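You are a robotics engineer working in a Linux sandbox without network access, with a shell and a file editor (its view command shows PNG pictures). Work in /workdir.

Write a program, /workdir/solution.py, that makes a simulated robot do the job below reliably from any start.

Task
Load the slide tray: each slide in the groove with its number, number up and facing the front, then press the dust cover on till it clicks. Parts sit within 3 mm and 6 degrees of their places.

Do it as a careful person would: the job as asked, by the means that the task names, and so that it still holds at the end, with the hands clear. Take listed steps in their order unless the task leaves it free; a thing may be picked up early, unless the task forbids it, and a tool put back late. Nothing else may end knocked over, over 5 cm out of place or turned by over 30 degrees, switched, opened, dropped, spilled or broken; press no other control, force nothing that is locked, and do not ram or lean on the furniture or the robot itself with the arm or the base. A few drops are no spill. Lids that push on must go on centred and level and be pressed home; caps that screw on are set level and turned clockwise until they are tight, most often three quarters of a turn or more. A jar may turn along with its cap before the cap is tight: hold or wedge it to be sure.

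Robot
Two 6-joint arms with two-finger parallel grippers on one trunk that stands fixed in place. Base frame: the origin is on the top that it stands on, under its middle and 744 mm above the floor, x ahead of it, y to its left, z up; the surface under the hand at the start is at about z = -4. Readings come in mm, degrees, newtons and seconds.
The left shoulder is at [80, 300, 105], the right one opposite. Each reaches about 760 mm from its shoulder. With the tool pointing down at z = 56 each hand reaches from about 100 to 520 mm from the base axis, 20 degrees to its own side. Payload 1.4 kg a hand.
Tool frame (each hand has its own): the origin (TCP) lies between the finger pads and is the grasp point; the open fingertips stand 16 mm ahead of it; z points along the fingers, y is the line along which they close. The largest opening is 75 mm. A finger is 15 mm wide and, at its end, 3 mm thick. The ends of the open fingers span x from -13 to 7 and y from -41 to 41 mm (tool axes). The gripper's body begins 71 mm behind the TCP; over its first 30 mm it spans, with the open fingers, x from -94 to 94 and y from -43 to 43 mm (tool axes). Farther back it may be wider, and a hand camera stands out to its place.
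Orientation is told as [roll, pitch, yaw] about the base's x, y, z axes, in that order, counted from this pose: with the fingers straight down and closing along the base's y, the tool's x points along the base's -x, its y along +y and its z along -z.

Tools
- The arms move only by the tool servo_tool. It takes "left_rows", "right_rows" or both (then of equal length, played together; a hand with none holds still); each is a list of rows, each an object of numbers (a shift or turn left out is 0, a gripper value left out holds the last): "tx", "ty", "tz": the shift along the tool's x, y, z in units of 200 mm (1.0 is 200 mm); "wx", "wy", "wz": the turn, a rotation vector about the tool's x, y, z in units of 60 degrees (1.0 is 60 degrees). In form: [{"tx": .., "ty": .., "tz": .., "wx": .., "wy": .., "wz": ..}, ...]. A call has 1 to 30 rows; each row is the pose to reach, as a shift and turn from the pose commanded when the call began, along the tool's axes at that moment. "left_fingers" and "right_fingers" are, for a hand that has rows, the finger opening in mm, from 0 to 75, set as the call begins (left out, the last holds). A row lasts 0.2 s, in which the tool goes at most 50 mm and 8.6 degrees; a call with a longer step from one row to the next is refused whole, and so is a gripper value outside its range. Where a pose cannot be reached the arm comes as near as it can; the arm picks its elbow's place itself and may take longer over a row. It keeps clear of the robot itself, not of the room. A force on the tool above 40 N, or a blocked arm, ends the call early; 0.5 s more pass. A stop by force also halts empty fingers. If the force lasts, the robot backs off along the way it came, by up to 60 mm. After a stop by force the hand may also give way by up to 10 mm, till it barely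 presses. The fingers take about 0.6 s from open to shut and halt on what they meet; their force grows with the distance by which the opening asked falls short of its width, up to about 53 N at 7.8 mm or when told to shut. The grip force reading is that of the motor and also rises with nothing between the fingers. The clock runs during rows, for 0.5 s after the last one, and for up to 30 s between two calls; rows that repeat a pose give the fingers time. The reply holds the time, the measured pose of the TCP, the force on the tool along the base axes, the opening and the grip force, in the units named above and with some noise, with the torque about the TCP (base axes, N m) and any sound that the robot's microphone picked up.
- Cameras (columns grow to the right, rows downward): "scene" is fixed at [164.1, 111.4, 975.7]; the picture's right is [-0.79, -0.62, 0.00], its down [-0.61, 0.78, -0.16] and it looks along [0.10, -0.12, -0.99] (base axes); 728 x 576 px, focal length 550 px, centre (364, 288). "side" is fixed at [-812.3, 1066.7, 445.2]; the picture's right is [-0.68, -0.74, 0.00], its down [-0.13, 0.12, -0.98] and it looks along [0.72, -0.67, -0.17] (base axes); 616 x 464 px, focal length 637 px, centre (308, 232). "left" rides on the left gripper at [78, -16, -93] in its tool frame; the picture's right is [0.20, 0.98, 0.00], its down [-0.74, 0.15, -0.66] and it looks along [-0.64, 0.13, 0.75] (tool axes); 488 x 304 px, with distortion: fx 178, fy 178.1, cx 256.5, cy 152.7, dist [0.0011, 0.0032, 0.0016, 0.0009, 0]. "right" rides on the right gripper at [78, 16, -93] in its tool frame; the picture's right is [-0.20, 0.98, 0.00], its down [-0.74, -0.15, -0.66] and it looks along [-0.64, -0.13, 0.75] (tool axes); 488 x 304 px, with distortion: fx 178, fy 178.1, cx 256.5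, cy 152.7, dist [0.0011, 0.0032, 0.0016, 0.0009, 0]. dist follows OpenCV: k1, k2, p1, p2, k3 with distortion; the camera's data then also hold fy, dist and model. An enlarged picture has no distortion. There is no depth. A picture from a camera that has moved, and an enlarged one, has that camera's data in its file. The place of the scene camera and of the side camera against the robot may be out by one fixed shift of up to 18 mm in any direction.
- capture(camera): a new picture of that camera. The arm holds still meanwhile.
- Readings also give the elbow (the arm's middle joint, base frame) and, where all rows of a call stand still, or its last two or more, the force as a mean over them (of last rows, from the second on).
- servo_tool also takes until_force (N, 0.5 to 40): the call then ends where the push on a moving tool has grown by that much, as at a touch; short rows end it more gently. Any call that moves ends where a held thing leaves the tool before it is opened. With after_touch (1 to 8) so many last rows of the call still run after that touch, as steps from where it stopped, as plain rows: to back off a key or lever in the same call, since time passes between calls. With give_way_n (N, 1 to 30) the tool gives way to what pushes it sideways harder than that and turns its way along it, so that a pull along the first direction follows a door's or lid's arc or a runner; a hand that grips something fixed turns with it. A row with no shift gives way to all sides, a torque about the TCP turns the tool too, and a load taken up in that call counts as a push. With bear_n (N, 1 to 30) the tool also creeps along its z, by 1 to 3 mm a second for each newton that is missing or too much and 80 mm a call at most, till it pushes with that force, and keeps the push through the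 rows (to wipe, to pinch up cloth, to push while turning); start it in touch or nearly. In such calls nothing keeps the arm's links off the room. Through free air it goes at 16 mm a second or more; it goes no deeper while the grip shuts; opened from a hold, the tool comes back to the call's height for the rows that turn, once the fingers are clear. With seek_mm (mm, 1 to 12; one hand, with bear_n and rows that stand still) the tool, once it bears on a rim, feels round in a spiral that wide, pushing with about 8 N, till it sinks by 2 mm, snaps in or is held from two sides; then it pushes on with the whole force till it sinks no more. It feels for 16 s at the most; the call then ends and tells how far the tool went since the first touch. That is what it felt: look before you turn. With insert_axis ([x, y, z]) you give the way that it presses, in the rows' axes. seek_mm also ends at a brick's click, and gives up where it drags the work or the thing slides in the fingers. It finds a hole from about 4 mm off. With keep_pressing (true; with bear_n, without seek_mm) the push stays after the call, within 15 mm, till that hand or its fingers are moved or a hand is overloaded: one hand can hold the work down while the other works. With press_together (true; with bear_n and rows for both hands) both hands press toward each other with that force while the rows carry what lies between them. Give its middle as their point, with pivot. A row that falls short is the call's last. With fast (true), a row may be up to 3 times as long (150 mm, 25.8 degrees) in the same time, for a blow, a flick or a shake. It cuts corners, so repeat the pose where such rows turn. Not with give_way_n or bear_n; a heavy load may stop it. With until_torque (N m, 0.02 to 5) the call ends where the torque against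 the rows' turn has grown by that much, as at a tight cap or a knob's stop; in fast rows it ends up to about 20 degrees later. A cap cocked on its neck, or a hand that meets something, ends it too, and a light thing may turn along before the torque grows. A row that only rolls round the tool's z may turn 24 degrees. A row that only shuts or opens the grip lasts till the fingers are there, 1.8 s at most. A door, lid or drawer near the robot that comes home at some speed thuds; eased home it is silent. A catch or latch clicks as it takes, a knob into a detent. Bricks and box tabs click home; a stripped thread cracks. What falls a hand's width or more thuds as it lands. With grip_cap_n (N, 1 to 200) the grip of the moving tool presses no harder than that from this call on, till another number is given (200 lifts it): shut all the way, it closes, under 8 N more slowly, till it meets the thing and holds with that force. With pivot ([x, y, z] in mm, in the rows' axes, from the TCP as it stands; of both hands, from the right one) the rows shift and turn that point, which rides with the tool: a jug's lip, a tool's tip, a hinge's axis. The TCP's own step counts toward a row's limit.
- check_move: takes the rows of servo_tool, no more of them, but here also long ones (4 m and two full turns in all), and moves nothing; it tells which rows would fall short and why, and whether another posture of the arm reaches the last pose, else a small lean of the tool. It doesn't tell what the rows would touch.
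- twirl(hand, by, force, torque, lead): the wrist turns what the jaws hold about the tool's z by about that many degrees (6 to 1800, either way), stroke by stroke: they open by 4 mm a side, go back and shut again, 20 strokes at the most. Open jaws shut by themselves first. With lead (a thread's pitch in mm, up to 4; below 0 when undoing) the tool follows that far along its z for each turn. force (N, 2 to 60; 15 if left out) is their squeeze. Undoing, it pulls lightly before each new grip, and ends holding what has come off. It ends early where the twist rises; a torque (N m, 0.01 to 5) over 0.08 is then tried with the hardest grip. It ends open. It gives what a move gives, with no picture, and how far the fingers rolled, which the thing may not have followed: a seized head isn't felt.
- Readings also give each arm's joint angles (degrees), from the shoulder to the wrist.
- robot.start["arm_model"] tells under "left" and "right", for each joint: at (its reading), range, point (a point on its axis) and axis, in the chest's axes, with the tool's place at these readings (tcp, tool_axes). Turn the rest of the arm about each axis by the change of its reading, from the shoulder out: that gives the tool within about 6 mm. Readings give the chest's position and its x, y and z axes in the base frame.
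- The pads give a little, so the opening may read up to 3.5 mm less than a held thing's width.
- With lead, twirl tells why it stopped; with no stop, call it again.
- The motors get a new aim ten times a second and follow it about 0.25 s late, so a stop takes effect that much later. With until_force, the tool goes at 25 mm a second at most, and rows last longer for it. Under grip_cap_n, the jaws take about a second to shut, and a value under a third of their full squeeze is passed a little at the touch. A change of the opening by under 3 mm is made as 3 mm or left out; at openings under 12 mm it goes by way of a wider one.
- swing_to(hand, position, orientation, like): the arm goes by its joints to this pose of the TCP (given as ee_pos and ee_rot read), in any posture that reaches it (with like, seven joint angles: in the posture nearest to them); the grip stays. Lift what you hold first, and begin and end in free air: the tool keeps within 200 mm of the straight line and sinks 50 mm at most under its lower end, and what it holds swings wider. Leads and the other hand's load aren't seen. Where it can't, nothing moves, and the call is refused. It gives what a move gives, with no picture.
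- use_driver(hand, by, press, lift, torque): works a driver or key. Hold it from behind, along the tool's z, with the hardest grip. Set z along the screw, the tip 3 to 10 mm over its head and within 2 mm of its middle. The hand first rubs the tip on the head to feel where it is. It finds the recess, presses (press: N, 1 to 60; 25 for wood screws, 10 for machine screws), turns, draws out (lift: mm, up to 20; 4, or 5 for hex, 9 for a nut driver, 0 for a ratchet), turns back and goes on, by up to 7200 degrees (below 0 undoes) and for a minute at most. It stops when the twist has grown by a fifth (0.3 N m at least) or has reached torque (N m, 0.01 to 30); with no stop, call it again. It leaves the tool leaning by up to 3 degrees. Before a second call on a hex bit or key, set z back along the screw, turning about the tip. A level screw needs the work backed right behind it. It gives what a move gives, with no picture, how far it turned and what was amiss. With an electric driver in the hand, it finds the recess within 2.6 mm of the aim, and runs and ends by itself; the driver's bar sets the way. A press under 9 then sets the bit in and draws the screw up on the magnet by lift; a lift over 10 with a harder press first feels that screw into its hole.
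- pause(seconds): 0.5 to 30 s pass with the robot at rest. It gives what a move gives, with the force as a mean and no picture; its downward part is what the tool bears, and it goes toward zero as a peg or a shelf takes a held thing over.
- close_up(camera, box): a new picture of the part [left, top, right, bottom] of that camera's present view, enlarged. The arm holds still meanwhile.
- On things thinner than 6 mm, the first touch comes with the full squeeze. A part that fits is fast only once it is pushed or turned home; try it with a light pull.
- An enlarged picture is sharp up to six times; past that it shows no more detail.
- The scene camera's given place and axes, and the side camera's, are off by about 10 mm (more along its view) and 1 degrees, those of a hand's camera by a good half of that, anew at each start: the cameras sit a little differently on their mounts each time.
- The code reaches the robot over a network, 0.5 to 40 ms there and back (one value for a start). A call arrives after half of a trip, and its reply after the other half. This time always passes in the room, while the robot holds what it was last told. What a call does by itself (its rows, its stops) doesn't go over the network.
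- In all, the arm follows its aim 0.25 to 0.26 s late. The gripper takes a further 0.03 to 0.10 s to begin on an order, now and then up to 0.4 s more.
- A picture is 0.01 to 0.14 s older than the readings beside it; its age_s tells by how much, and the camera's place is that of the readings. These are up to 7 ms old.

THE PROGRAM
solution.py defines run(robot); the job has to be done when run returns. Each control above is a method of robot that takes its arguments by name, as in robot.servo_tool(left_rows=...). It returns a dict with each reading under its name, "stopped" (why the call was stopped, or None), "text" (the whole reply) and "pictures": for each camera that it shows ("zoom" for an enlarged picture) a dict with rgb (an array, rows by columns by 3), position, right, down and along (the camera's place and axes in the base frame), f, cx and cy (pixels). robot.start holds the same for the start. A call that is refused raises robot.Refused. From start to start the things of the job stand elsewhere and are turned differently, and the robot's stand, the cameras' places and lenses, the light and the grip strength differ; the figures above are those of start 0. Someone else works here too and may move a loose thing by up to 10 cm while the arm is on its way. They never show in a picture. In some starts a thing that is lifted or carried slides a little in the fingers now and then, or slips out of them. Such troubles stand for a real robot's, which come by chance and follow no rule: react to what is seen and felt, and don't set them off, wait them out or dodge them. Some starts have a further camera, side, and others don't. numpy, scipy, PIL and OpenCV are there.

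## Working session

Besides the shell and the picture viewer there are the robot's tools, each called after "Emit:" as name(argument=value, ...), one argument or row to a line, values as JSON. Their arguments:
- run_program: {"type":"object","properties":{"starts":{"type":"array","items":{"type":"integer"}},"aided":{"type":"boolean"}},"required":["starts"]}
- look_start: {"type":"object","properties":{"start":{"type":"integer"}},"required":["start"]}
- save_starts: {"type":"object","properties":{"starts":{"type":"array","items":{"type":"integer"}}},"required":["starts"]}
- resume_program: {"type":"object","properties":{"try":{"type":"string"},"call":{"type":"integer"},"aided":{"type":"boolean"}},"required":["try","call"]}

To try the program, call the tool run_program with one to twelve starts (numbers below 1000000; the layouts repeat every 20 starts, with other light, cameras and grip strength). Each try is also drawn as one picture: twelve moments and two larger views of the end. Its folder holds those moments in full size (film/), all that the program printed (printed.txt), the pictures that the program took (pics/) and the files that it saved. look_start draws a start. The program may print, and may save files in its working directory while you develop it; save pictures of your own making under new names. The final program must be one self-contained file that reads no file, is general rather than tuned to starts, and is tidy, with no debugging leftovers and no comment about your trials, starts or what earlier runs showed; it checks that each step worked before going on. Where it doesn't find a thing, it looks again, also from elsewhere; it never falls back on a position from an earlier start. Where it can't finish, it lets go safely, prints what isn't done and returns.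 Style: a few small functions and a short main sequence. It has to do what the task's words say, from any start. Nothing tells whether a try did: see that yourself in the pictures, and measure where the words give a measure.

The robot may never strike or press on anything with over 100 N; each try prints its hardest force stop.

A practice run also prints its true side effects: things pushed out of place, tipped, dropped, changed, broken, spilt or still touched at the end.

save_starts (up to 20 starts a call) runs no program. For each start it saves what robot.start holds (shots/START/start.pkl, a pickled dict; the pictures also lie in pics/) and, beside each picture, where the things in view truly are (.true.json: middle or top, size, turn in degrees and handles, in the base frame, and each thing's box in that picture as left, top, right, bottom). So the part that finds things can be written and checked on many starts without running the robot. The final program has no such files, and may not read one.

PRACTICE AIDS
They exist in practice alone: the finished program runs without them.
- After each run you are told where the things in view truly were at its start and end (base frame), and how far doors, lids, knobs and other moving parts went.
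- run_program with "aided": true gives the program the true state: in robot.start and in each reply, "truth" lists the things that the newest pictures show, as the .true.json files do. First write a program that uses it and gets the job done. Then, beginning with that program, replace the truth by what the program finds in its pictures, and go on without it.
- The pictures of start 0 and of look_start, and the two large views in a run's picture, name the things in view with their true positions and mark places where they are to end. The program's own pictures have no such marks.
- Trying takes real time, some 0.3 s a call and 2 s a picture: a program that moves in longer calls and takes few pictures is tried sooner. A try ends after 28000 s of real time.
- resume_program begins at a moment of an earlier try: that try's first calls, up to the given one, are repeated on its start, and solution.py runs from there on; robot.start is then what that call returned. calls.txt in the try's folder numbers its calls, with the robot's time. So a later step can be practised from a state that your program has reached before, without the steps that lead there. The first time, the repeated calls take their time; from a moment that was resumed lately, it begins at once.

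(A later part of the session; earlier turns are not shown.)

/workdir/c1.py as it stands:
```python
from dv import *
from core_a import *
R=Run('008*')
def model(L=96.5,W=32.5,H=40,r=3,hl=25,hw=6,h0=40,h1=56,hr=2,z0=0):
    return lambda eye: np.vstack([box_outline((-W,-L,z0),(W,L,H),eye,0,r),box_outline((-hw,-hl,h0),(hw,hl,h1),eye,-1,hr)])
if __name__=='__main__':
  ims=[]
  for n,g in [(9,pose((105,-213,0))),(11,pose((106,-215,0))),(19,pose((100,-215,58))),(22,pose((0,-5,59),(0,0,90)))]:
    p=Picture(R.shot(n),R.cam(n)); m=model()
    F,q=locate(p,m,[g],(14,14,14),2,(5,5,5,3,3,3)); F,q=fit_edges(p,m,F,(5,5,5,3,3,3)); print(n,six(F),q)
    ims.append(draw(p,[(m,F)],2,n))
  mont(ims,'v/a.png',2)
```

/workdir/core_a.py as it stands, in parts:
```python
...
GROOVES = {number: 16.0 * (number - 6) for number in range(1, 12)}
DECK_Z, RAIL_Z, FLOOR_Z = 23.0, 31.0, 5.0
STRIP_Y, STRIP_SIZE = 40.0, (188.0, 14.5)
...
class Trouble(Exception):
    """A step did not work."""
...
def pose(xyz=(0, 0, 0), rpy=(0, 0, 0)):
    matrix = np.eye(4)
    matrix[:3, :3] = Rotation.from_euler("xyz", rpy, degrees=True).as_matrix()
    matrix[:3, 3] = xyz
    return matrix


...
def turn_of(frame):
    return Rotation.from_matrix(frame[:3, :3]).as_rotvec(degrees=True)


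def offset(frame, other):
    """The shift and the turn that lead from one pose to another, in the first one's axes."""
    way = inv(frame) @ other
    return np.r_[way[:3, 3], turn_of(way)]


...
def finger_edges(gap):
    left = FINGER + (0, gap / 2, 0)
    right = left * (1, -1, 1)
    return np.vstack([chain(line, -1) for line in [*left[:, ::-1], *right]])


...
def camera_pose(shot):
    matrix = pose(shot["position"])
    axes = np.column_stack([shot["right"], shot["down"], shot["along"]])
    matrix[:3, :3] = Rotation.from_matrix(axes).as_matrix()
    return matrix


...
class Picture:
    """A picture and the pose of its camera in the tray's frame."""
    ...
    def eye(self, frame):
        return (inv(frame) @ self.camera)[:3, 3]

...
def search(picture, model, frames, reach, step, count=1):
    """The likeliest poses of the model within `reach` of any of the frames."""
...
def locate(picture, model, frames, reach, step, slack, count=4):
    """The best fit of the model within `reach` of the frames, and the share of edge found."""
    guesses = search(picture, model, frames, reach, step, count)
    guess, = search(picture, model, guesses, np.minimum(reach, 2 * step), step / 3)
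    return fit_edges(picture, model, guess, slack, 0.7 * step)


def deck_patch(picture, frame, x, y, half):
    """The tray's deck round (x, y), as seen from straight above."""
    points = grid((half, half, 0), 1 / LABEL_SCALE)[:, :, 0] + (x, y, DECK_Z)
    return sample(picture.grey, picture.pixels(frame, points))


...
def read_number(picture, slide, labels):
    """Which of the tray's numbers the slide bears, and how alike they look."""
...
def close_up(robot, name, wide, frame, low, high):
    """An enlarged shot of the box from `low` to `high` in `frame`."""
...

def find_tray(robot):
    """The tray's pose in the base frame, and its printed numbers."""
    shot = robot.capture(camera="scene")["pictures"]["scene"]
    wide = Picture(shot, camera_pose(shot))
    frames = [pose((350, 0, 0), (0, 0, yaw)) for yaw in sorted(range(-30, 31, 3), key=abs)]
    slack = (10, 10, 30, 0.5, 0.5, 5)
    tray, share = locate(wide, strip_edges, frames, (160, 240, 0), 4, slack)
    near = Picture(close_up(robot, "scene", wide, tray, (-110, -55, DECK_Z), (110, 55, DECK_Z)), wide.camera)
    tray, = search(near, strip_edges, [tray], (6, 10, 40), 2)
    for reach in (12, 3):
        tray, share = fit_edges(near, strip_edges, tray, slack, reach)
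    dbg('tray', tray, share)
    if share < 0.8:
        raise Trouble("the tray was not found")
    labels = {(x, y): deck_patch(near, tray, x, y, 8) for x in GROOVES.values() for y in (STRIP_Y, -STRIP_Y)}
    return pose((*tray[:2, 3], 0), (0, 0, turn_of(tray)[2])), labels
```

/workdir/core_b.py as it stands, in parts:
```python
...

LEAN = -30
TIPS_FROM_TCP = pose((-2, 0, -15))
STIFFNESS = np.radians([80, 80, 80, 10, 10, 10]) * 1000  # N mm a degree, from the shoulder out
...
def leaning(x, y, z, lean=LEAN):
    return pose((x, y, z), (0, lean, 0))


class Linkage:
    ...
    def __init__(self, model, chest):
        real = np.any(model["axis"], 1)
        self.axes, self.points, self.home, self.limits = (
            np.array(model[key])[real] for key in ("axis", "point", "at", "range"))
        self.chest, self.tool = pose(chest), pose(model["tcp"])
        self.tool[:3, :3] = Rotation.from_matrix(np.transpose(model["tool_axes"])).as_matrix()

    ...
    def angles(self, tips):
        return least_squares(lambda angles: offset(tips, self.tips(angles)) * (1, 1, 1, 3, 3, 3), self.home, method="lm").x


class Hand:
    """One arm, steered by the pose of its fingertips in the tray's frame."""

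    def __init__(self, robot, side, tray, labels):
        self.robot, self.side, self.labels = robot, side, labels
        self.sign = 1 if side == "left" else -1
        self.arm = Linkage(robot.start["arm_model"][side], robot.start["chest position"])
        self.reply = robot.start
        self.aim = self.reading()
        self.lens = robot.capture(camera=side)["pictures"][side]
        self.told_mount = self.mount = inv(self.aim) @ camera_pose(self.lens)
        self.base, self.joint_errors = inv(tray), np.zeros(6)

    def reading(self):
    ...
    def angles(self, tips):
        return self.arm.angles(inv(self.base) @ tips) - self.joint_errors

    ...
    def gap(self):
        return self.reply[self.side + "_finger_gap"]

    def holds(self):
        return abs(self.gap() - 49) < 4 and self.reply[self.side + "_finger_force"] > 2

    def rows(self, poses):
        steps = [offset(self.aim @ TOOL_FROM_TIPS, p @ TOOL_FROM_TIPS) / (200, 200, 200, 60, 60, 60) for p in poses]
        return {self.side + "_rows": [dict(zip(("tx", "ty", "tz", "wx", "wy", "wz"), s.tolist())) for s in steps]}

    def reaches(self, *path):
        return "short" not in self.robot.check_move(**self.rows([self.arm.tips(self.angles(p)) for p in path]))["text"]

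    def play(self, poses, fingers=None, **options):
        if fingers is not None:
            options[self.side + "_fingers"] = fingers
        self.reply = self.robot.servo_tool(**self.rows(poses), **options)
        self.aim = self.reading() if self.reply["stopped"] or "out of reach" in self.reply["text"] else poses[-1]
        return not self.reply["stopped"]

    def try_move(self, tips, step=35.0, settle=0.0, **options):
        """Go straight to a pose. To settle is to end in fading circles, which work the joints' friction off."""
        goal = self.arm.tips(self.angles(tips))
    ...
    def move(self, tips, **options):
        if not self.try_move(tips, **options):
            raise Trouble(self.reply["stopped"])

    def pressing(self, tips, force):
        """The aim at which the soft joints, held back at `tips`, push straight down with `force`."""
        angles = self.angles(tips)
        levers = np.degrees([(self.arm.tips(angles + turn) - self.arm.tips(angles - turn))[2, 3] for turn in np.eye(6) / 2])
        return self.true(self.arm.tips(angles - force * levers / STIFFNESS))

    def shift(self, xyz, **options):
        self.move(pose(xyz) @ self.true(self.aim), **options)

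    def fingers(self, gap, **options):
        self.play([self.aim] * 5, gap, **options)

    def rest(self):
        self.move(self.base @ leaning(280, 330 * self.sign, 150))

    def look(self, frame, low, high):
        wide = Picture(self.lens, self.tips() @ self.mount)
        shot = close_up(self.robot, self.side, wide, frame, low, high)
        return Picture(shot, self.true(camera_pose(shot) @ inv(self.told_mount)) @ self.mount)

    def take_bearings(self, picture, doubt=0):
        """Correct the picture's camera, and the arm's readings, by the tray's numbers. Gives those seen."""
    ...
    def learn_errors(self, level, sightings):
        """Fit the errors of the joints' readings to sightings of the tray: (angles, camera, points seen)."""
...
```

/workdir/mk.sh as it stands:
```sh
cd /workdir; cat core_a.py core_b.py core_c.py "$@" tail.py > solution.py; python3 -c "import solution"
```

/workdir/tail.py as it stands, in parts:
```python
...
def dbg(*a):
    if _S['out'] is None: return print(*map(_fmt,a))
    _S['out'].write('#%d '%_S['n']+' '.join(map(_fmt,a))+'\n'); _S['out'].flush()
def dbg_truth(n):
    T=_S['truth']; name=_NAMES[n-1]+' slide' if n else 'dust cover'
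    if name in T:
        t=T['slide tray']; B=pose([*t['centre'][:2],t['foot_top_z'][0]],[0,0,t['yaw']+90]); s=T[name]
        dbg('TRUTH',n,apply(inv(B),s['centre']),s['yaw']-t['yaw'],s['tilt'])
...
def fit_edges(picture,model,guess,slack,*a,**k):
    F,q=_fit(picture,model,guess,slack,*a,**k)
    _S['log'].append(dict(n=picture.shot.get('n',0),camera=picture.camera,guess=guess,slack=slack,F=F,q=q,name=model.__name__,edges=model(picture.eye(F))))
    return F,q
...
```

```bash
cd /workdir && mkdir -p old && cp core_a.py core_b.py core_c.py old/ && mv c1.py c2.py k*.py k4.pkl m[1-5].py t1.py t2.py core_a_old.py core_b_old.py old/ && python3 - <<'EOF'
import re
a=open('core_a.py').read()
i=a.index('def find_tray(robot):')
a=a[:i]+'''def read_tray(robot, name):
    """The tray's pose in the base frame and its printed numbers, as one camera shows them."""
    shot = robot.capture(camera=name)["pictures"][name]
    wide = Picture(shot, camera_pose(shot))
    frames = [pose((350, 0, 0), (0, 0, yaw)) for yaw in sorted(range(-30, 31, 3), key=abs)]
    tilt = 0.5 if name == "scene" else 3
    slack = (10, 10, 30, tilt, tilt, 5)
    tray, _ = locate(wide, strip_edges, frames, (160, 240, 0), 4, slack)
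    near = Picture(close_up(robot, name, wide, tray, (-110, -55, DECK_Z), (110, 55, DECK_Z)), wide.camera)
    tray, = search(near, strip_edges, [tray], (6, 10, 40), 2)
    for reach in (12, 3):
        tray, share = fit_edges(near, strip_edges, tray, slack, reach)
    dbg('tray', name, tray, share)
    if share < 0.8:
        raise Trouble("the tray was not found")
    labels = {(x, y): deck_patch(near, tray, x, y, 8) for x in GROOVES.values() for y in (STRIP_Y, -STRIP_Y)}
    return pose((*tray[:2, 3], 0), (0, 0, turn_of(tray)[2])), labels


'''
open('core_a.py','w').write(a)

b=open('core_b.py').read()
b=b.replace('''    def __init__(self, robot, side, tray, labels):
        self.robot, self.side, self.labels = robot, side, labels
''','''    def __init__(self, robot, side):
        self.robot, self.side = robot, side
''').replace('''        self.base, self.joint_errors = inv(tray), np.zeros(6)
''','''        self.base, self.joint_errors, self.labels = np.eye(4), np.zeros(6), {}
        self.taken_at, self.heard = None, ""
''').replace('''        self.reply = self.robot.servo_tool(**self.rows(poses), **options)
''','''        try:
            self.reply = self.robot.servo_tool(**self.rows(poses), **options)
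        except self.robot.Refused as refusal:
            raise Trouble(f"a move was refused: {refusal}") from refusal
        self.heard += self.reply.get("heard", "")
''').replace('''    def fingers(self, gap, **options):
        self.play([self.aim] * 5, gap, **options)

    def rest(self):
        self.move(self.base @ leaning(280, 330 * self.sign, 150))
''','''    def rise(self, step=20):
        self.shift((0, 0, max(0, CLEAR_Z - self.tips()[2, 3])), step=step)

    def take(self, force):
        self.taken_at = self.tips()
        self.play([self.aim] * 5, 0, grip_cap_n=force)
        if not self.holds():
            raise Trouble("the fingers missed")

    def release(self):
        self.play([self.aim] * 5, 62)

    def let_go(self):
        """Set whatever the fingers hold back where it came from, and lift them clear."""
        if self.holds():
            with suppress(Trouble):
                self.rise()
                self.move(pose((0, 0, CLEAR_Z - self.taken_at[2, 3])) @ self.taken_at)
                self.move(self.taken_at, step=5, settle=3)
        if self.gap() < 58:
            self.release()
        self.rise()

    def rest(self):
        self.let_go()
        self.move(self.base @ leaning(280, 330 * self.sign, 150))
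''').replace('LEAN = -30\n','LEAN, CLEAR_Z = -30, 125\n')
open('core_b.py','w').write(b+'\n' if not b.endswith('\n\n\n') else b)
EOF
cat > core_c.py <<'EOF'
# ---------------------------------------------------------------- getting ready

def find_tray(robot, hands):
    """Look for the tray from above, then from each hand, then from above with the arms aside."""
    with suppress(Trouble):
        return read_tray(robot, "scene")
    for hand in hands:
        hand.move(leaning(300, 0, 190))
        try:
            with suppress(Trouble):
                return read_tray(robot, hand.side)
        finally:
            hand.rest()
    return read_tray(robot, "scene")


def find_fingers(hand):
    """Find where the fingers lie from the hand's camera."""
    for x, y in ((-90, 40), (-90, 100), (-40, 140), (-120, 160)):
        hand.move(leaning(x, y * hand.sign, 135), fingers=75)
        picture = hand.look(hand.tips(), (-18, -62, -15), (18, 62, 25))
        tips, slack = picture.camera @ inv(hand.mount), (10, 10, 10, .3, .1, .3)
        found, share = locate(picture, lambda eye: finger_edges(hand.gap()), [tips], (20, 20, 20), 2, slack)
        dbg('fingers', inv(tips) @ found, share)
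        if share > 0.8:
            hand.mount = inv(found) @ picture.camera
            return
    raise Trouble(f"the {hand.side} fingers don't show")


def calibrate(hand, tray, labels):
    """Learn how far the arm's readings are off, by looking at the tray from several sides."""
    hand.base, hand.labels, sightings = inv(tray), labels, []
    find_fingers(hand)
    for back, z, lean, yaw in ((100, 135, -28, 0), (-40, 100, -30, 0), (90, 85, -45, 0),
                               (60, 135, -30, 30), (30, 135, -30, 90), (180, 110, -30, 60)):
        doubt = 0 if sightings else 75
        hand.move(pose(rpy=(0, 0, -yaw * hand.sign)) @ leaning(-back, 0, z, lean), settle=4)
        picture = hand.look(np.eye(4), (-110 - doubt, -65 - doubt, DECK_Z), (110 + doubt, 65 + doubt, DECK_Z))
        with suppress(Trouble):
            seen = hand.take_bearings(picture, doubt)
            sightings.append((hand.angles(picture.camera @ inv(hand.mount)), picture.camera, seen))
    if len(sightings) < 3:
        raise Trouble(f"the tray doesn't show in the {hand.side} camera")
    hand.learn_errors(inv(tray), sightings)


# ---------------------------------------------------------------- slides

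def survey(hand, x):
    """The standing slides on this hand's side, by number."""
    middle, slack, found = pose((20, 220 * hand.sign, 0)), (5, 5, 5, 1, 1, 2), {}
    hand.move(middle @ leaning(x, 0, 170, -25), fingers=75)
    picture = hand.look(middle, (-90, -130, 10), (110, 130, 50))
    for guess in search(picture, standing_edges, [middle], (130, 150, 0), 2, 20):
        if any(norm(guess[:2, 3] - other[:2, 3]) < 45 for other in found.values()):
            continue
        guess, share = fit_edges(picture, standing_edges, guess, slack, 2)
        if share < 0.6:
            continue
        near = hand.look(guess, (-10, -35, 10), (10, 35, 55))
        slide, share = locate(near, standing_edges, [guess], (10, 6, 6), 2, slack)
        number, likeness = read_number(near, slide, hand.labels)
        dbg('cand', slide, share)
        if likeness > 0.87 and share > 0.6:
            found[number] = slide
    return found


def find_slide(hands, number):
    for x, hand in itertools.product((-70, -10, -130), hands):
        found = survey(hand, x)
        hand.rest()
        if number in found:
            return found[number]
    raise Trouble(f"slide {number} was not found")


def choose_grip(hand, slide):
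    """The fingertips' pose on a standing slide: more upright where the arm's base is in the camera's way."""
    for lean in range(LEAN, 15, 6):
        grip = leaning(-1.5, 0, 32, lean)
        if hand.reaches(*(pose((-9, 0, z)) @ slide @ grip for z in (70, -2))):
            return grip
    raise Trouble("the slide is out of reach")


def sight_slide(hand, slide, doubt):
    """A picture of a slide that is within `doubt` of a pose, and its true pose."""
    picture = hand.look(slide, (-doubt, -30 - doubt, 10), (doubt, 30 + doubt, 50 + doubt))
    slide, share = locate(picture, standing_edges, [slide], [doubt] * 3, 2, (5, 5, 5, 1, 1, 1))
    dbg('sight', slide, share)
    if share < 0.6:
        raise Trouble("the slide is not where it was")
    return picture, slide


def pick_slide(hand, number, slide):
    """Take the slide by its side edges and lift it. Gives its pose from the fingertips."""
    hand.move(leaning(*slide[:2, 3], CLEAR_Z, -20), fingers=68)
    grip = choose_grip(hand, slide)
    hand.move(pose((-4, 0, 33)) @ slide @ grip, settle=4)
    picture, slide = sight_slide(hand, slide, 12)
    dbg('pick', number, slide, turn_of(grip))
    if read_number(picture, slide, hand.labels)[0] != number:
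        raise Trouble("another slide stands there")
    for _ in range(4):
        hand.move(slide @ grip, step=8, settle=3)
        _, slide = sight_slide(hand, slide, 6)
        miss = offset(slide, hand.tips() @ inv(grip))
        if (abs(miss[:3]) < (1.8, 2.5, 2)).all():
            break
    held = inv(hand.tips()) @ slide @ pose((0, miss[1], 0))
    hand.take(25)
    hand.shift((0, 0, 20), step=6)
    hand.rise()
    return held


def sight_held(hand, held):
    """The held slide's pose in the tray's frame and from the fingertips."""
    if not hand.holds():
        raise Trouble("the slide is not in the fingers")
    x, _, z = (hand.tips() @ held)[:3, 3]
    picture = hand.look(np.eye(4), (min(x - 30, 25), -55, 15), (x, 55, z + 54))
    with suppress(Trouble):
        hand.take_bearings(picture)
    tips = picture.camera @ inv(hand.mount)
    slide, share = locate(picture, slide_edges, [tips @ held], (10, 2, 18), 2, (3, 1, 3, 1, 3, 1))
    dbg('held', slide, share, 'grip', inv(slide) @ tips)
    return slide, inv(tips) @ slide


def seat_slide(hand, number, held):
    """Line the slide up over its groove, ease it in and let it go."""
    def at(z):
        return pose((GROOVES[number], 0, z))

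    hand.move(at(85) @ inv(held))
    hand.move(pose((-3, 0, 0)) @ at(60) @ inv(held), settle=3)
    slide, held = sight_held(hand, held)
    for _ in range(4):
        for _ in range(4):
            hand.move(at(RAIL_Z + 7) @ inv(held), step=10, settle=4)
            slide, held = sight_held(hand, held)
            if (abs(offset(at(RAIL_Z + 7), slide)) < (1.2, 0.8, 3, 1.5, 2, 1.5)).all():
                break
        hand.move(at(RAIL_Z - 9) @ inv(held), step=4, settle=3)
        slide, held = sight_held(hand, held)
        dbg('ENTERED', slide[2, 3] < RAIL_Z - 4)
        if slide[2, 3] < RAIL_Z - 4:
            hand.move(at(FLOOR_Z) @ inv(held), step=4)
            hand.release()
            hand.shift((-3, 0, 30))
            return
    raise Trouble("the slide doesn't go into its groove")


def in_groove(hand, number):
    """Whether the slide of this number stands in its groove."""
    home = pose((GROOVES[number], 0, FLOOR_Z))
    hand.move(home @ leaning(-20, 0, 90), fingers=75)
    picture = hand.look(home, (-50, -55, 15), (20, 55, 58))
    with suppress(Trouble):
        hand.take_bearings(picture)
    slide, share = locate(picture, standing_edges, [home], (4, 4, 4), 2, (3, 3, 3, 1, 2, 1))
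    read, likeness = read_number(picture, slide, hand.labels)
    dbg('groove', number, offset(home, slide), share)
    return share > 0.6 and likeness > 0.8 and read == number and (abs(offset(home, slide)) < (6, 4, 4, 4, 12, 6)).all()


def load_slide(hands, number, slide):
    """Bring a slide into its groove, starting from where it was last seen."""
    for _ in range(4):
        if slide is None:
            slide = find_slide(hands, number)
        hand = hands[int(slide[1, 3] < 0)]
        with suppress(Trouble):
            seat_slide(hand, number, pick_slide(hand, number, slide))
        hand.let_go()
        loaded, slide = in_groove(hand, number), None
        hand.rest()
        dbg_truth(number)
        if loaded:
            return
    raise Trouble(f"slide {number} could not be put into its groove")


# ---------------------------------------------------------------- cover

COVER_GRIP = leaning(0, 0, 46)


def find_cover(hands):
    """The hand on the cover's side, and the cover's pose."""
    for (x, y), hand in itertools.product(((60, 220), (0, 170), (90, 280), (-60, 280)), hands):
        middle = pose((x, y * hand.sign, 0))
        hand.move(middle @ leaning(-40, 0, 170, -25), fingers=75)
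        picture = hand.look(middle, (-80, -170, 0), (110, 170, 56))
        frames = [middle @ pose(rpy=(0, 0, yaw)) for yaw in sorted(range(-45, 46, 5), key=abs)]
        cover, share = locate(picture, cover_edges, frames, (130, 130, 0), 4, (5, 5, 5, 1, 1, 5))
        dbg('cover', cover, share)
        if share > 0.7:
            return hand, cover
        hand.rest()
    raise Trouble("the cover was not found")


def pick_cover(hand, cover):
    """Take the cover by the ends of its handle and lift it. Gives its pose from the fingertips."""
    for lift in (35, 0, 0, 0):
        hand.move(pose((0, 0, lift)) @ cover @ COVER_GRIP, step=20, settle=4)
        picture = hand.look(cover, (-40, -105, -5), (40, 105, 60))
        cover, share = locate(picture, cover_edges, [cover], (10, 10, 10), 2, (5, 5, 5, .5, .5, 2))
        miss = offset(cover, hand.tips() @ inv(COVER_GRIP))
        dbg('cover', cover, share, miss)
        if share < 0.6:
            raise Trouble("the cover is not where it was")
        if (abs(miss) < (1.5, 2, 1.5, 1, 2, 1)).all():
            break
    held = inv(hand.tips()) @ cover @ pose((0, miss[1], 0))
    hand.take(200)
    hand.shift((0, 0, 95), step=15)
    picture = hand.look(hand.tips() @ held, (-40, -105, -5), (40, 105, 60))
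    cover, share = locate(picture, cover_edges, [hand.tips() @ held], (4, 4, 10), 2, (1, 2, 2, .3, .3, .5))
    dbg('lifted', share, offset(hand.tips() @ held, cover), inv(cover) @ hand.tips())
    if share < 0.5:
        raise Trouble("the cover hangs askew")
    return inv(hand.tips()) @ cover


def sight_cover(hand, held):
    """The held cover's pose in the tray's frame and from the fingertips."""
    if not hand.holds():
        raise Trouble("the cover is not in the fingers")
    picture = hand.look(hand.tips() @ held, (-60, -105, -15), (40, 105, 60))
    with suppress(Trouble):
        hand.take_bearings(picture)
    tips = picture.camera @ inv(hand.mount)
    cover, share = locate(picture, cover_edges, [tips @ held], (4, 1, 10), 2, (1, 1, 2, .1, .2, .1))
    dbg('held', cover, share, 'grip', inv(cover) @ tips)
    return cover, inv(tips) @ cover


def lower_cover(hand, taken):
    """Set the cover down over the rails. Gives the fingertips' pose with the cover home."""
    def at(z):
        return pose((0, 0, z), (0, 0, -90 * hand.sign))

    hand.move(pose((0, 150 * hand.sign, 0)) @ at(90) @ inv(taken))
    hand.move(at(85) @ inv(taken), settle=4)
    hand.move(at(64) @ inv(taken), step=8, settle=3)
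    cover, held = sight_cover(hand, taken)
    for _ in range(4):
        for _ in range(4):
            hand.move(at(RAIL_Z + 6) @ inv(held), step=8, settle=3)
            cover, held = sight_cover(hand, taken)
            if (abs(offset(at(RAIL_Z + 6), cover)) < (1, 0.8, 3, 1, 3, 0.5)).all():
                break
        hand.move(hand.pressing(at(RAIL_Z - 1) @ inv(held), 2), step=3, settle=6)
        cover, held = sight_cover(hand, taken)
        dbg('IN?', cover[2, 3] < RAIL_Z - 3)
        if cover[2, 3] < RAIL_Z - 3:
            return at(DECK_Z) @ inv(held)
    raise Trouble("the cover doesn't go over the rails")


def press_cover(hand, home):
    """Press harder and harder till the cover clicks, then let it go."""
    for force in range(4, 40, 4):
        if "snap" in hand.heard or not hand.try_move(hand.pressing(home, force), step=5):
            break
    hand.try_move(home, step=15)
    hand.release()
    if "snap" not in hand.heard:
        raise Trouble("the cover did not click")


def close_tray(hands):
    for _ in range(4):
        hand, cover = find_cover(hands)
        hand.heard = ""
        try:
            home = lower_cover(hand, pick_cover(hand, cover))
        except Trouble:
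            hand.rest()
        else:
            return press_cover(hand, home)
    raise Trouble("the cover could not be set on the tray")


def run(robot):
    hands = [Hand(robot, side) for side in ("left", "right")]
    waiting, slides = sorted(GROOVES), {}
    try:
        tray, labels = find_tray(robot, hands)
        for hand in hands:
            calibrate(hand, tray, labels)
            for x in (-30, -110):
                slides.update(survey(hand, x))
            hand.rest()
        dbg('FOUND', len(slides))
        while waiting:
            load_slide(hands, waiting[-1], slides.get(waiting[-1]))
            waiting.pop()
        close_tray(hands)
    except Trouble as trouble:
        print(f"Not done: {trouble}. Slides not loaded: {waiting or 'none'}. The cover is not clicked on.")
    for hand in hands:
        with suppress(Trouble):
            hand.rest()
EOF
cat >> tail.py <<'EOF'

def _tinit(s,*a):
    Exception.__init__(s,*a)
    if "numbers don't" not in str(a): dbg('TROUBLE',*a)
Trouble.__init__=_tinit
EOF
cat > fin.sh <<'EOF'
cd /workdir; cat core_a.py core_b.py core_c.py | grep -v '^\s*dbg' > solution.py; python3 -c "import solution"; grep -n dbg solution.py; wc -l solution.py
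EOF
sh mk.sh; grep -h heard runs/016*/dbg.txt | cut -c1-200 | sort | uniq -c | sort -rn | head
```

```text
      1 #367 NOTE None {'heard': 'snap'}
      1 #358 NOTE None {'heard': 'snap'}
      1 #339 NOTE None {'heard': 'snap'}
      1 #338 NOTE None {'heard': 'snap'}
      1 #337 NOTE None {'heard': 'snap'}
      1 #335 NOTE None {'heard': 'snap'}
```

Emit:
run_program(
  starts=[40,41,42,43,44,45,46,47,48,49,50,51],
)

```text
start 40: the program ran to its end; ended at 622 s after 396 calls; force stops 0; side effects: none; picture: runs/018_start40/film.png
truly, at the start (base frame, mm): red slide middle [473.0, 275.0, 25.0], turned -88.0 degrees; yellow slide middle [322.0, -72.0, 25.0], turned -88.0 degrees; blue slide middle [398.0, 272.0, 25.0], turned -88.0 degrees; white slide middle [403.0, -228.0, 25.0], turned -88.0 degrees; green slide middle [328.0, -232.0, 25.0], turned -88.0 degrees; orange slide middle [401.0, 192.0, 25.0], turned -88.0 degrees; purple slide middle [397.0, -69.0, 25.0], turned -88.0 degrees; grey slide middle [476.0, 195.0, 25.0], turned -88.0 degrees; pink slide middle [400.0, -149.0, 25.0], turned -88.0 degrees; teal slide middle [395.0, 352.0, 25.0], turned -88.0 degrees; brown slide middle [325.0, -152.0, 25.0], turned -88.0 degrees; dust cover middle [480.0, -145.0, 28.0], turned 2.0 degrees; slide tray middle [372.0, 60.0, 16.0], turned -88.0 degrees; slide tray board middle [372.0, 60.0, 3.0], turned -88.0 degrees; slide tray leaflet middle [638.0, 70.0, 125.0], turned -89.0 degrees; scrap tray middle [671.0, 273.0, -232.0], turned -88.0 degrees
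truly, at the end (base frame, mm): red slide middle [292.0, 56.0, 30.0], turned -87.0 degrees; yellow slide middle [308.0, 57.0, 30.0], turned -87.0 degrees; blue slide middle [324.0, 58.0, 30.0], turned -87.0 degrees; white slide middle [340.0, 59.0, 30.0], turned -87.0 degrees; green slide middle [356.0, 59.0, 30.0], turned -87.0 degrees; orange slide middle [372.0, 60.0, 30.0], turned -87.0 degrees; purple slide middle [388.0, 61.0, 30.0], turned -87.0 degrees; grey slide middle [404.0, 61.0, 30.0], turned -87.0 degrees; pink slide middle [420.0, 63.0, 30.0], turned -88.0 degrees; teal slide middle [436.0, 63.0, 30.0], turned -87.0 degrees; brown slide middle [452.0, 64.0, 30.0], turned -87.0 degrees; dust cover middle [372.0, 60.0, 50.0], turned 92.0 degrees; slide tray middle [372.0, 60.0, 16.0], turned -87.0 degrees; slide tray board middle [372.0, 61.0, 3.0], turned -88.0 degrees; slide tray leaflet middle [638.0, 70.0, 125.0], turned -89.0 degrees

start 41: the program ran to its end; ended at 598 s after 376 calls; force stops 0; side effects: none; picture: runs/018_start41/film.png
truly, at the start (base frame, mm): red slide middle [484.0, 142.0, 27.0], turned -94.0 degrees; yellow slide middle [298.0, -187.0, 27.0], turned -94.0 degrees; blue slide middle [410.0, 147.0, 27.0], turned -94.0 degrees; white slide middle [362.0, -351.0, 27.0], turned -94.0 degrees; green slide middle [287.0, -346.0, 27.0], turned -94.0 degrees; orange slide middle [404.0, 67.0, 27.0], turned -94.0 degrees; purple slide middle [373.0, -192.0, 27.0], turned -94.0 degrees; grey slide middle [479.0, 62.0, 27.0], turned -94.0 degrees; pink slide middle [367.0, -271.0, 27.0], turned -94.0 degrees; teal slide middle [415.0, 227.0, 27.0], turned -94.0 degrees; brown slide middle [293.0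, -267.0, 27.0], turned -94.0 degrees; dust cover middle [447.0, -277.0, 30.0], turned -4.0 degrees; slide tray middle [361.0, -61.0, 17.0], turned -94.0 degrees; slide tray board middle [361.0, -61.0, 5.0], turned -94.0 degrees; slide tray leaflet middle [630.0, -78.0, 126.0], turned -96.0 degrees
truly, at the end (base frame, mm): red slide middle [281.0, -56.0, 32.0], turned -94.0 degrees; yellow slide middle [297.0, -57.0, 32.0], turned -94.0 degrees; blue slide middle [313.0, -58.0, 32.0], turned -94.0 degrees; white slide middle [329.0, -59.0, 32.0], turned -94.0 degrees; green slide middle [345.0, -60.0, 32.0], turned -94.0 degrees; orange slide middle [361.0, -60.0, 32.0], turned -93.0 degrees; purple slide middle [376.0, -61.0, 32.0], turned -94.0 degrees; grey slide middle [392.0, -63.0, 32.0], turned -93.0 degrees; pink slide middle [409.0, -64.0, 32.0], turned -93.0 degrees; teal slide middle [425.0, -65.0, 32.0], turned -94.0 degrees; brown slide middle [440.0, -66.0, 32.0], turned -93.0 degrees; dust cover middle [361.0, -61.0, 52.0], turned 87.0 degrees; slide tray middle [361.0, -61.0, 17.0], turned -94.0 degrees; slide tray board middle [361.0, -60.0, 5.0], turned -94.0 degrees

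start 42: the program ran to its end; ended at 600 s after 373 calls; force stops 0; side effects: none; picture: runs/018_start42/film.png
truly, at the start (base frame, mm): red slide middle [450.0, 195.0, 32.0], turned -90.0 degrees; yellow slide middle [287.0, -146.0, 32.0], turned -90.0 degrees; blue slide middle [375.0, 195.0, 32.0], turned -90.0 degrees; white slide middle [363.0, -306.0, 32.0], turned -90.0 degrees; green slide middle [288.0, -306.0, 32.0], turned -90.0 degrees; orange slide middle [376.0, 115.0, 32.0], turned -90.0 degrees; purple slide middle [362.0, -146.0, 32.0], turned -90.0 degrees; grey slide middle [451.0, 115.0, 32.0], turned -90.0 degrees; pink slide middle [363.0, -226.0, 32.0], turned -90.0 degrees; teal slide middle [375.0, 275.0, 32.0], turned -90.0 degrees; brown slide middle [288.0, -226.0, 32.0], turned -90.0 degrees; dust cover middle [443.0, -225.0, 35.0], turned 0.0 degrees; slide tray middle [342.0, -16.0, 23.0], turned -90.0 degrees; slide tray board middle [342.0, -16.0, 10.0], turned -90.0 degrees; slide tray leaflet middle [613.0, 18.0, 132.0], turned -90.0 degrees
truly, at the end (base frame, mm): red slide middle [261.0, -16.0, 37.0], turned -89.0 degrees; yellow slide middle [277.0, -17.0, 37.0], turned -89.0 degrees; blue slide middle [293.0, -16.0, 37.0], turned -89.0 degrees; white slide middle [309.0, -17.0, 37.0], turned -89.0 degrees; green slide middle [325.0, -16.0, 37.0], turned -89.0 degrees; orange slide middle [341.0, -16.0, 37.0], turned -89.0 degrees; purple slide middle [357.0, -16.0, 37.0], turned -89.0 degrees; grey slide middle [373.0, -15.0, 37.0], turned -89.0 degrees; pink slide middle [389.0, -16.0, 37.0], turned -89.0 degrees; teal slide middle [405.0, -15.0, 37.0], turned -89.0 degrees; brown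 slide middle [421.0, -15.0, 37.0], turned -89.0 degrees; dust cover middle [341.0, -16.0, 57.0], turned 91.0 degrees; slide tray middle [341.0, -16.0, 23.0], turned -89.0 degrees; slide tray board middle [342.0, -16.0, 10.0], turned -90.0 degrees

start 43: the program ran to its end; ended at 604 s after 375 calls; force stops 0; side effects: none; picture: runs/018_start43/film.png
truly, at the start (base frame, mm): red slide middle [477.0, 169.0, 24.0], turned -96.0 degrees; yellow slide middle [278.0, -152.0, 24.0], turned -96.0 degrees; blue slide middle [403.0, 177.0, 24.0], turned -96.0 degrees; white slide middle [337.0, -319.0, 24.0], turned -96.0 degrees; green slide middle [262.0, -312.0, 24.0], turned -96.0 degrees; orange slide middle [394.0, 97.0, 24.0], turned -96.0 degrees; purple slide middle [353.0, -160.0, 24.0], turned -96.0 degrees; grey slide middle [469.0, 89.0, 24.0], turned -96.0 degrees; pink slide middle [345.0, -240.0, 24.0], turned -96.0 degrees; teal slide middle [411.0, 256.0, 24.0], turned -96.0 degrees; brown slide middle [270.0, -232.0, 24.0], turned -96.0 degrees; dust cover middle [424.0, -248.0, 27.0], turned -6.0 degrees; slide tray middle [346.0, -29.0, 15.0], turned -96.0 degrees; slide tray board middle [346.0, -29.0, 2.0], turned -96.0 degrees; slide tray leaflet middle [607.0, -39.0, 124.0], turned -97.0 degrees
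truly, at the end (base frame, mm): red slide middle [267.0, -22.0, 29.0], turned -96.0 degrees; yellow slide middle [282.0, -23.0, 29.0], turned -96.0 degrees; blue slide middle [299.0, -25.0, 29.0], turned -96.0 degrees; white slide middle [314.0, -27.0, 29.0], turned -96.0 degrees; green slide middle [330.0, -28.0, 29.0], turned -96.0 degrees; orange slide middle [346.0, -29.0, 29.0], turned -96.0 degrees; purple slide middle [362.0, -31.0, 29.0], turned -96.0 degrees; grey slide middle [378.0, -33.0, 29.0], turned -95.0 degrees; pink slide middle [394.0, -35.0, 29.0], turned -96.0 degrees; teal slide middle [410.0, -36.0, 29.0], turned -96.0 degrees; brown slide middle [426.0, -37.0, 29.0], turned -96.0 degrees; dust cover middle [346.0, -29.0, 49.0], turned 85.0 degrees; slide tray middle [346.0, -29.0, 15.0], turned -96.0 degrees; slide tray board middle [346.0, -29.0, 2.0], turned -96.0 degrees; slide tray leaflet middle [607.0, -39.0, 124.0], turned -97.0 degrees

start 44: the program ran to its end; ended at 616 s after 387 calls; force stops 0; side effects: none; picture: runs/018_start44/film.png
truly, at the start (base frame, mm): red slide middle [473.0, 167.0, 31.0], turned -93.0 degrees; yellow slide middle [291.0, -164.0, 31.0], turned -93.0 degrees; blue slide middle [398.0, 171.0, 31.0], turned -93.0 degrees; white slide middle [358.0, -328.0, 31.0], turned -93.0 degrees; green slide middle [283.0, -324.0, 31.0], turned -93.0 degrees; orange slide middle [394.0, 91.0, 31.0], turned -93.0 degrees; purple slide middle [366.0, -168.0, 31.0], turned -93.0 degrees; grey slide middle [469.0, 87.0, 31.0], turned -93.0 degrees; pink slide middle [362.0, -248.0, 31.0], turned -93.0 degrees; teal slide middle [402.0, 251.0, 31.0], turned -93.0 degrees; brown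 slide middle [287.0, -244.0, 31.0], turned -93.0 degrees; dust cover middle [442.0, -252.0, 34.0], turned -3.0 degrees; slide tray middle [352.0, -37.0, 21.0], turned -93.0 degrees; slide tray board middle [352.0, -37.0, 9.0], turned -93.0 degrees; slide tray leaflet middle [626.0, -10.0, 130.0], turned -95.0 degrees
truly, at the end (base frame, mm): red slide middle [272.0, -34.0, 36.0], turned -93.0 degrees; yellow slide middle [288.0, -35.0, 36.0], turned -93.0 degrees; blue slide middle [304.0, -36.0, 36.0], turned -92.0 degrees; white slide middle [320.0, -36.0, 36.0], turned -93.0 degrees; green slide middle [336.0, -37.0, 36.0], turned -93.0 degrees; orange slide middle [352.0, -37.0, 36.0], turned -93.0 degrees; purple slide middle [368.0, -39.0, 36.0], turned -93.0 degrees; grey slide middle [384.0, -39.0, 36.0], turned -93.0 degrees; pink slide middle [400.0, -39.0, 36.0], turned -93.0 degrees; teal slide middle [416.0, -41.0, 36.0], turned -93.0 degrees; brown slide middle [432.0, -41.0, 36.0], turned -93.0 degrees; dust cover middle [352.0, -38.0, 56.0], turned 87.0 degrees; slide tray middle [352.0, -38.0, 21.0], turned -93.0 degrees; slide tray board middle [352.0, -37.0, 9.0], turned -93.0 degrees

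start 45: the program ran to its end; ended at 638 s after 397 calls; force stops 0; side effects: none; picture: runs/018_start45/film.png
truly, at the start (base frame, mm): red slide middle [411.0, 274.0, 28.0], turned -84.0 degrees; yellow slide middle [281.0, -81.0, 28.0], turned -84.0 degrees; blue slide middle [336.0, 266.0, 28.0], turned -84.0 degrees; white slide middle [372.0, -233.0, 28.0], turned -84.0 degrees; green slide middle [297.0, -240.0, 28.0], turned -84.0 degrees; orange slide middle [344.0, 187.0, 28.0], turned -84.0 degrees; purple slide middle [355.0, -73.0, 28.0], turned -84.0 degrees; grey slide middle [419.0, 194.0, 28.0], turned -84.0 degrees; pink slide middle [364.0, -153.0, 28.0], turned -84.0 degrees; teal slide middle [328.0, 346.0, 28.0], turned -84.0 degrees; brown slide middle [289.0, -161.0, 28.0], turned -84.0 degrees; dust cover middle [443.0, -145.0, 31.0], turned 6.0 degrees; slide tray middle [322.0, 54.0, 18.0], turned -84.0 degrees; slide tray board middle [322.0, 54.0, 6.0], turned -84.0 degrees; slide tray leaflet middle [596.0, -9.0, 127.0], turned -86.0 degrees
truly, at the end (base frame, mm): red slide middle [242.0, 45.0, 33.0], turned -84.0 degrees; yellow slide middle [258.0, 47.0, 33.0], turned -84.0 degrees; blue slide middle [274.0, 49.0, 33.0], turned -84.0 degrees; white slide middle [290.0, 50.0, 33.0], turned -84.0 degrees; green slide middle [306.0, 52.0, 33.0], turned -84.0 degrees; orange slide middle [322.0, 54.0, 33.0], turned -84.0 degrees; purple slide middle [338.0, 56.0, 33.0], turned -84.0 degrees; grey slide middle [354.0, 57.0, 33.0], turned -84.0 degrees; pink slide middle [370.0, 58.0, 33.0], turned -84.0 degrees; teal slide middle [385.0, 61.0, 33.0], turned -84.0 degrees; brown slide middle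 [402.0, 62.0, 33.0], turned -84.0 degrees; dust cover middle [322.0, 54.0, 53.0], turned 96.0 degrees; slide tray middle [322.0, 54.0, 18.0], turned -84.0 degrees; slide tray board middle [322.0, 54.0, 6.0], turned -84.0 degrees

start 46: the program ran to its end; ended at 600 s after 367 calls; force stops 0; side effects: none; picture: runs/018_start46/film.png
truly, at the start (base frame, mm): red slide middle [502.0, 239.0, 29.0], turned -92.0 degrees; yellow slide middle [325.0, -95.0, 29.0], turned -92.0 degrees; blue slide middle [427.0, 242.0, 29.0], turned -92.0 degrees; white slide middle [395.0, -257.0, 29.0], turned -92.0 degrees; green slide middle [320.0, -255.0, 29.0], turned -92.0 degrees; orange slide middle [424.0, 162.0, 29.0], turned -92.0 degrees; purple slide middle [400.0, -97.0, 29.0], turned -92.0 degrees; grey slide middle [499.0, 159.0, 29.0], turned -92.0 degrees; pink slide middle [398.0, -177.0, 29.0], turned -92.0 degrees; teal slide middle [430.0, 322.0, 29.0], turned -92.0 degrees; brown slide middle [323.0, -175.0, 29.0], turned -92.0 degrees; dust cover middle [478.0, -180.0, 32.0], turned -2.0 degrees; slide tray middle [385.0, 33.0, 20.0], turned -92.0 degrees; slide tray board middle [385.0, 33.0, 7.0], turned -92.0 degrees; slide tray leaflet middle [645.0, 22.0, 129.0], turned -92.0 degrees
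truly, at the end (base frame, mm): red slide middle [304.0, 35.0, 34.0], turned -92.0 degrees; yellow slide middle [320.0, 35.0, 34.0], turned -92.0 degrees; blue slide middle [336.0, 34.0, 34.0], turned -92.0 degrees; white slide middle [352.0, 34.0, 34.0], turned -92.0 degrees; green slide middle [368.0, 33.0, 34.0], turned -92.0 degrees; orange slide middle [384.0, 32.0, 34.0], turned -92.0 degrees; purple slide middle [400.0, 32.0, 34.0], turned -92.0 degrees; grey slide middle [416.0, 32.0, 34.0], turned -92.0 degrees; pink slide middle [432.0, 31.0, 34.0], turned -92.0 degrees; teal slide middle [448.0, 30.0, 34.0], turned -92.0 degrees; brown slide middle [464.0, 30.0, 34.0], turned -92.0 degrees; dust cover middle [384.0, 33.0, 54.0], turned 88.0 degrees; slide tray middle [384.0, 33.0, 20.0], turned -92.0 degrees; slide tray board middle [385.0, 33.0, 7.0], turned -92.0 degrees

start 47: the program ran to its end; ended at 184 s after 160 calls; force stops 0; side effects: none; picture: runs/018_start47/film.png
truly, at the start (base frame, mm): red slide middle [477.0, 197.0, 29.0], turned -92.0 degrees; yellow slide middle [297.0, -135.0, 29.0], turned -92.0 degrees; blue slide middle [402.0, 200.0, 29.0], turned -92.0 degrees; white slide middle [366.0, -299.0, 29.0], turned -92.0 degrees; green slide middle [291.0, -295.0, 29.0], turned -92.0 degrees; orange slide middle [398.0, 120.0, 29.0], turned -92.0 degrees; purple slide middle [372.0, -139.0, 29.0], turned -92.0 degrees; grey slide middle [473.0, 117.0, 29.0], turned -92.0 degrees; pink slide middle [369.0, -219.0, 29.0], turned -92.0 degrees; teal slide middle [405.0, 280.0, 29.0], turned -92.0 degrees; brown slide middle [294.0, -215.0, 29.0], turned -92.0 degrees; dust cover middle [449.0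, -222.0, 32.0], turned -2.0 degrees; slide tray middle [358.0, -8.0, 19.0], turned -92.0 degrees; slide tray board middle [358.0, -8.0, 7.0], turned -92.0 degrees; slide tray leaflet middle [632.0, -13.0, 128.0], turned -93.0 degrees
truly, at the end (base frame, mm): red slide middle [477.0, 197.0, 29.0], turned -92.0 degrees; yellow slide middle [297.0, -135.0, 29.0], turned -92.0 degrees; blue slide middle [402.0, 200.0, 29.0], turned -92.0 degrees; white slide middle [366.0, -299.0, 29.0], turned -92.0 degrees; green slide middle [291.0, -295.0, 29.0], turned -92.0 degrees; orange slide middle [398.0, 120.0, 29.0], turned -92.0 degrees; purple slide middle [372.0, -139.0, 29.0], turned -92.0 degrees; grey slide middle [473.0, 117.0, 29.0], turned -92.0 degrees; pink slide middle [369.0, -219.0, 29.0], turned -92.0 degrees; teal slide middle [423.0, 69.0, 29.0], turned -91.0 degrees; brown slide middle [438.0, -12.0, 34.0], turned -93.0 degrees; dust cover middle [449.0, -222.0, 32.0], turned -2.0 degrees; slide tray middle [358.0, -8.0, 19.0], turned -93.0 degrees; slide tray board middle [358.0, -8.0, 7.0], turned -92.0 degrees
Not done: slide 10 was not found. Slides not loaded: [1, 2, 3, 4, 5, 6, 7, 8, 9, 10]. The cover is not clicked on.

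start 48: the program ran to its end; ended at 616 s after 381 calls; force stops 0; side effects: none; picture: runs/018_start48/film.png
truly, at the start (base frame, mm): red slide middle [462.0, 226.0, 33.0], turned -84.0 degrees; yellow slide middle [334.0, -129.0, 33.0], turned -84.0 degrees; blue slide middle [387.0, 218.0, 33.0], turned -84.0 degrees; white slide middle [425.0, -281.0, 33.0], turned -84.0 degrees; green slide middle [351.0, -288.0, 33.0], turned -84.0 degrees; orange slide middle [396.0, 139.0, 33.0], turned -84.0 degrees; purple slide middle [408.0, -121.0, 33.0], turned -84.0 degrees; grey slide middle [470.0, 147.0, 33.0], turned -84.0 degrees; pink slide middle [417.0, -201.0, 33.0], turned -84.0 degrees; teal slide middle [379.0, 298.0, 33.0], turned -84.0 degrees; brown slide middle [342.0, -209.0, 33.0], turned -84.0 degrees; dust cover middle [496.0, -193.0, 36.0], turned 6.0 degrees; slide tray middle [375.0, 6.0, 23.0], turned -84.0 degrees; slide tray board middle [375.0, 6.0, 11.0], turned -84.0 degrees; slide tray leaflet middle [649.0, 32.0, 132.0], turned -84.0 degrees
truly, at the end (base frame, mm): red slide middle [295.0, -3.0, 38.0], turned -84.0 degrees; yellow slide middle [311.0, -2.0, 38.0], turned -84.0 degrees; blue slide middle [327.0, 0.0, 38.0], turned -84.0 degrees; white slide middle [343.0, 1.0, 38.0], turned -84.0 degrees; green slide middle [359.0, 3.0, 38.0], turned -85.0 degrees; orange slide middle [375.0, 5.0, 38.0], turned -84.0 degrees; purple slide middle [390.0, 7.0, 38.0], turned -84.0 degrees; grey slide middle [406.0, 9.0, 38.0], turned -84.0 degrees; pink slide middle [422.0, 10.0, 38.0], turned -85.0 degrees; teal slide middle [439.0, 12.0, 38.0], turned -84.0 degrees; brown slide middle [454.0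, 14.0, 38.0], turned -85.0 degrees; dust cover middle [375.0, 5.0, 58.0], turned 96.0 degrees; slide tray middle [375.0, 5.0, 23.0], turned -84.0 degrees; slide tray board middle [375.0, 6.0, 11.0], turned -84.0 degrees

start 49: the program ran to its end; ended at 603 s after 382 calls; force stops 0; side effects: none; picture: runs/018_start49/film.png
truly, at the start (base frame, mm): red slide middle [478.0, 185.0, 25.0], turned -95.0 degrees; yellow slide middle [283.0, -140.0, 25.0], turned -95.0 degrees; blue slide middle [403.0, 191.0, 25.0], turned -95.0 degrees; white slide middle [344.0, -306.0, 25.0], turned -95.0 degrees; green slide middle [269.0, -299.0, 25.0], turned -95.0 degrees; orange slide middle [396.0, 111.0, 25.0], turned -95.0 degrees; purple slide middle [358.0, -146.0, 25.0], turned -95.0 degrees; grey slide middle [471.0, 105.0, 25.0], turned -95.0 degrees; pink slide middle [351.0, -226.0, 25.0], turned -95.0 degrees; teal slide middle [410.0, 271.0, 25.0], turned -95.0 degrees; brown slide middle [276.0, -219.0, 25.0], turned -95.0 degrees; dust cover middle [431.0, -233.0, 28.0], turned -5.0 degrees; slide tray middle [350.0, -15.0, 16.0], turned -95.0 degrees; slide tray board middle [350.0, -15.0, 3.0], turned -95.0 degrees; slide tray leaflet middle [623.0, -71.0, 125.0], turned -94.0 degrees
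truly, at the end (base frame, mm): red slide middle [270.0, -9.0, 30.0], turned -95.0 degrees; yellow slide middle [286.0, -10.0, 30.0], turned -95.0 degrees; blue slide middle [302.0, -12.0, 30.0], turned -95.0 degrees; white slide middle [318.0, -12.0, 30.0], turned -95.0 degrees; green slide middle [334.0, -14.0, 30.0], turned -95.0 degrees; orange slide middle [350.0, -16.0, 30.0], turned -95.0 degrees; purple slide middle [366.0, -17.0, 30.0], turned -95.0 degrees; grey slide middle [382.0, -18.0, 30.0], turned -95.0 degrees; pink slide middle [398.0, -20.0, 30.0], turned -95.0 degrees; teal slide middle [414.0, -22.0, 30.0], turned -95.0 degrees; brown slide middle [429.0, -23.0, 30.0], turned -95.0 degrees; dust cover middle [350.0, -16.0, 50.0], turned 85.0 degrees; slide tray middle [350.0, -16.0, 16.0], turned -95.0 degrees; slide tray board middle [350.0, -15.0, 3.0], turned -95.0 degrees; slide tray leaflet middle [623.0, -71.0, 125.0], turned -94.0 degrees

start 50: the program ran to its end; ended at 626 s after 392 calls; force stops 0; side effects: none; picture: runs/018_start50/film.png
truly, at the start (base frame, mm): red slide middle [435.0, 232.0, 25.0], turned -87.0 degrees; yellow slide middle [291.0, -117.0, 25.0], turned -87.0 degrees; blue slide middle [361.0, 227.0, 25.0], turned -87.0 degrees; white slide middle [375.0, -273.0, 25.0], turned -87.0 degrees; green slide middle [300.0, -277.0, 25.0], turned -87.0 degrees; orange slide middle [365.0, 148.0, 25.0], turned -87.0 degrees; purple slide middle [366.0, -113.0, 25.0], turned -87.0 degrees; grey slide middle [440.0, 152.0, 25.0], turned -87.0 degrees; pink slide middle [371.0, -193.0, 25.0], turned -87.0 degrees; teal slide middle [356.0, 307.0, 25.0], turned -87.0 degrees; brown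 slide middle [296.0, -197.0, 25.0], turned -87.0 degrees; dust cover middle [450.0, -188.0, 28.0], turned 3.0 degrees; slide tray middle [338.0, 16.0, 16.0], turned -87.0 degrees; slide tray board middle [338.0, 16.0, 3.0], turned -87.0 degrees; slide tray leaflet middle [603.0, 25.0, 125.0], turned -88.0 degrees
truly, at the end (base frame, mm): red slide middle [258.0, 11.0, 30.0], turned -87.0 degrees; yellow slide middle [274.0, 11.0, 30.0], turned -87.0 degrees; blue slide middle [290.0, 13.0, 30.0], turned -86.0 degrees; white slide middle [306.0, 13.0, 30.0], turned -87.0 degrees; green slide middle [322.0, 14.0, 30.0], turned -87.0 degrees; orange slide middle [338.0, 15.0, 30.0], turned -86.0 degrees; purple slide middle [354.0, 17.0, 30.0], turned -87.0 degrees; grey slide middle [370.0, 18.0, 30.0], turned -86.0 degrees; pink slide middle [386.0, 18.0, 30.0], turned -87.0 degrees; teal slide middle [402.0, 20.0, 30.0], turned -86.0 degrees; brown slide middle [418.0, 20.0, 30.0], turned -87.0 degrees; dust cover middle [338.0, 15.0, 50.0], turned 94.0 degrees; slide tray middle [338.0, 15.0, 16.0], turned -87.0 degrees; slide tray board middle [338.0, 16.0, 3.0], turned -87.0 degrees; slide tray leaflet middle [603.0, 25.0, 125.0], turned -88.0 degrees

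start 51: the program ran to its end; ended at 586 s after 368 calls; force stops 0; side effects: none; picture: runs/018_start51/film.png
truly, at the start (base frame, mm): red slide middle [444.0, 231.0, 30.0], turned -95.0 degrees; yellow slide middle [251.0, -94.0, 30.0], turned -95.0 degrees; blue slide middle [369.0, 238.0, 30.0], turned -95.0 degrees; white slide middle [312.0, -259.0, 30.0], turned -95.0 degrees; green slide middle [238.0, -253.0, 30.0], turned -95.0 degrees; orange slide middle [363.0, 158.0, 30.0], turned -95.0 degrees; purple slide middle [326.0, -100.0, 30.0], turned -95.0 degrees; grey slide middle [437.0, 151.0, 30.0], turned -95.0 degrees; pink slide middle [319.0, -180.0, 30.0], turned -95.0 degrees; teal slide middle [376.0, 317.0, 30.0], turned -95.0 degrees; brown slide middle [244.0, -173.0, 30.0], turned -95.0 degrees; dust cover middle [399.0, -186.0, 33.0], turned -5.0 degrees; slide tray middle [317.0, 31.0, 21.0], turned -95.0 degrees; slide tray board middle [317.0, 31.0, 8.0], turned -95.0 degrees; slide tray leaflet middle [578.0, -42.0, 130.0], turned -95.0 degrees
truly, at the end (base frame, mm): red slide middle [238.0, 38.0, 35.0], turned -95.0 degrees; yellow slide middle [254.0, 36.0, 35.0], turned -95.0 degrees; blue slide middle [269.0, 35.0, 35.0], turned -95.0 degrees; white slide middle [285.0, 33.0, 35.0], turned -95.0 degrees; green slide middle [301.0, 32.0, 35.0], turned -95.0 degrees; orange slide middle [317.0, 31.0, 35.0], turned -95.0 degrees; purple slide middle [333.0, 29.0, 35.0], turned -95.0 degrees; grey slide middle [349.0, 28.0, 35.0], turned -95.0 degrees; pink slide middle [365.0, 26.0, 35.0], turned -95.0 degrees; teal slide middle [381.0, 25.0, 35.0], turned -95.0 degrees; brown slide middle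 [397.0, 24.0, 35.0], turned -95.0 degrees; dust cover middle [317.0, 31.0, 55.0], turned 85.0 degrees; slide tray middle [317.0, 31.0, 21.0], turned -95.0 degrees; slide tray board middle [317.0, 31.0, 8.0], turned -95.0 degrees; slide tray leaflet middle [578.0, -42.0, 130.0], turned -95.0 degrees
```

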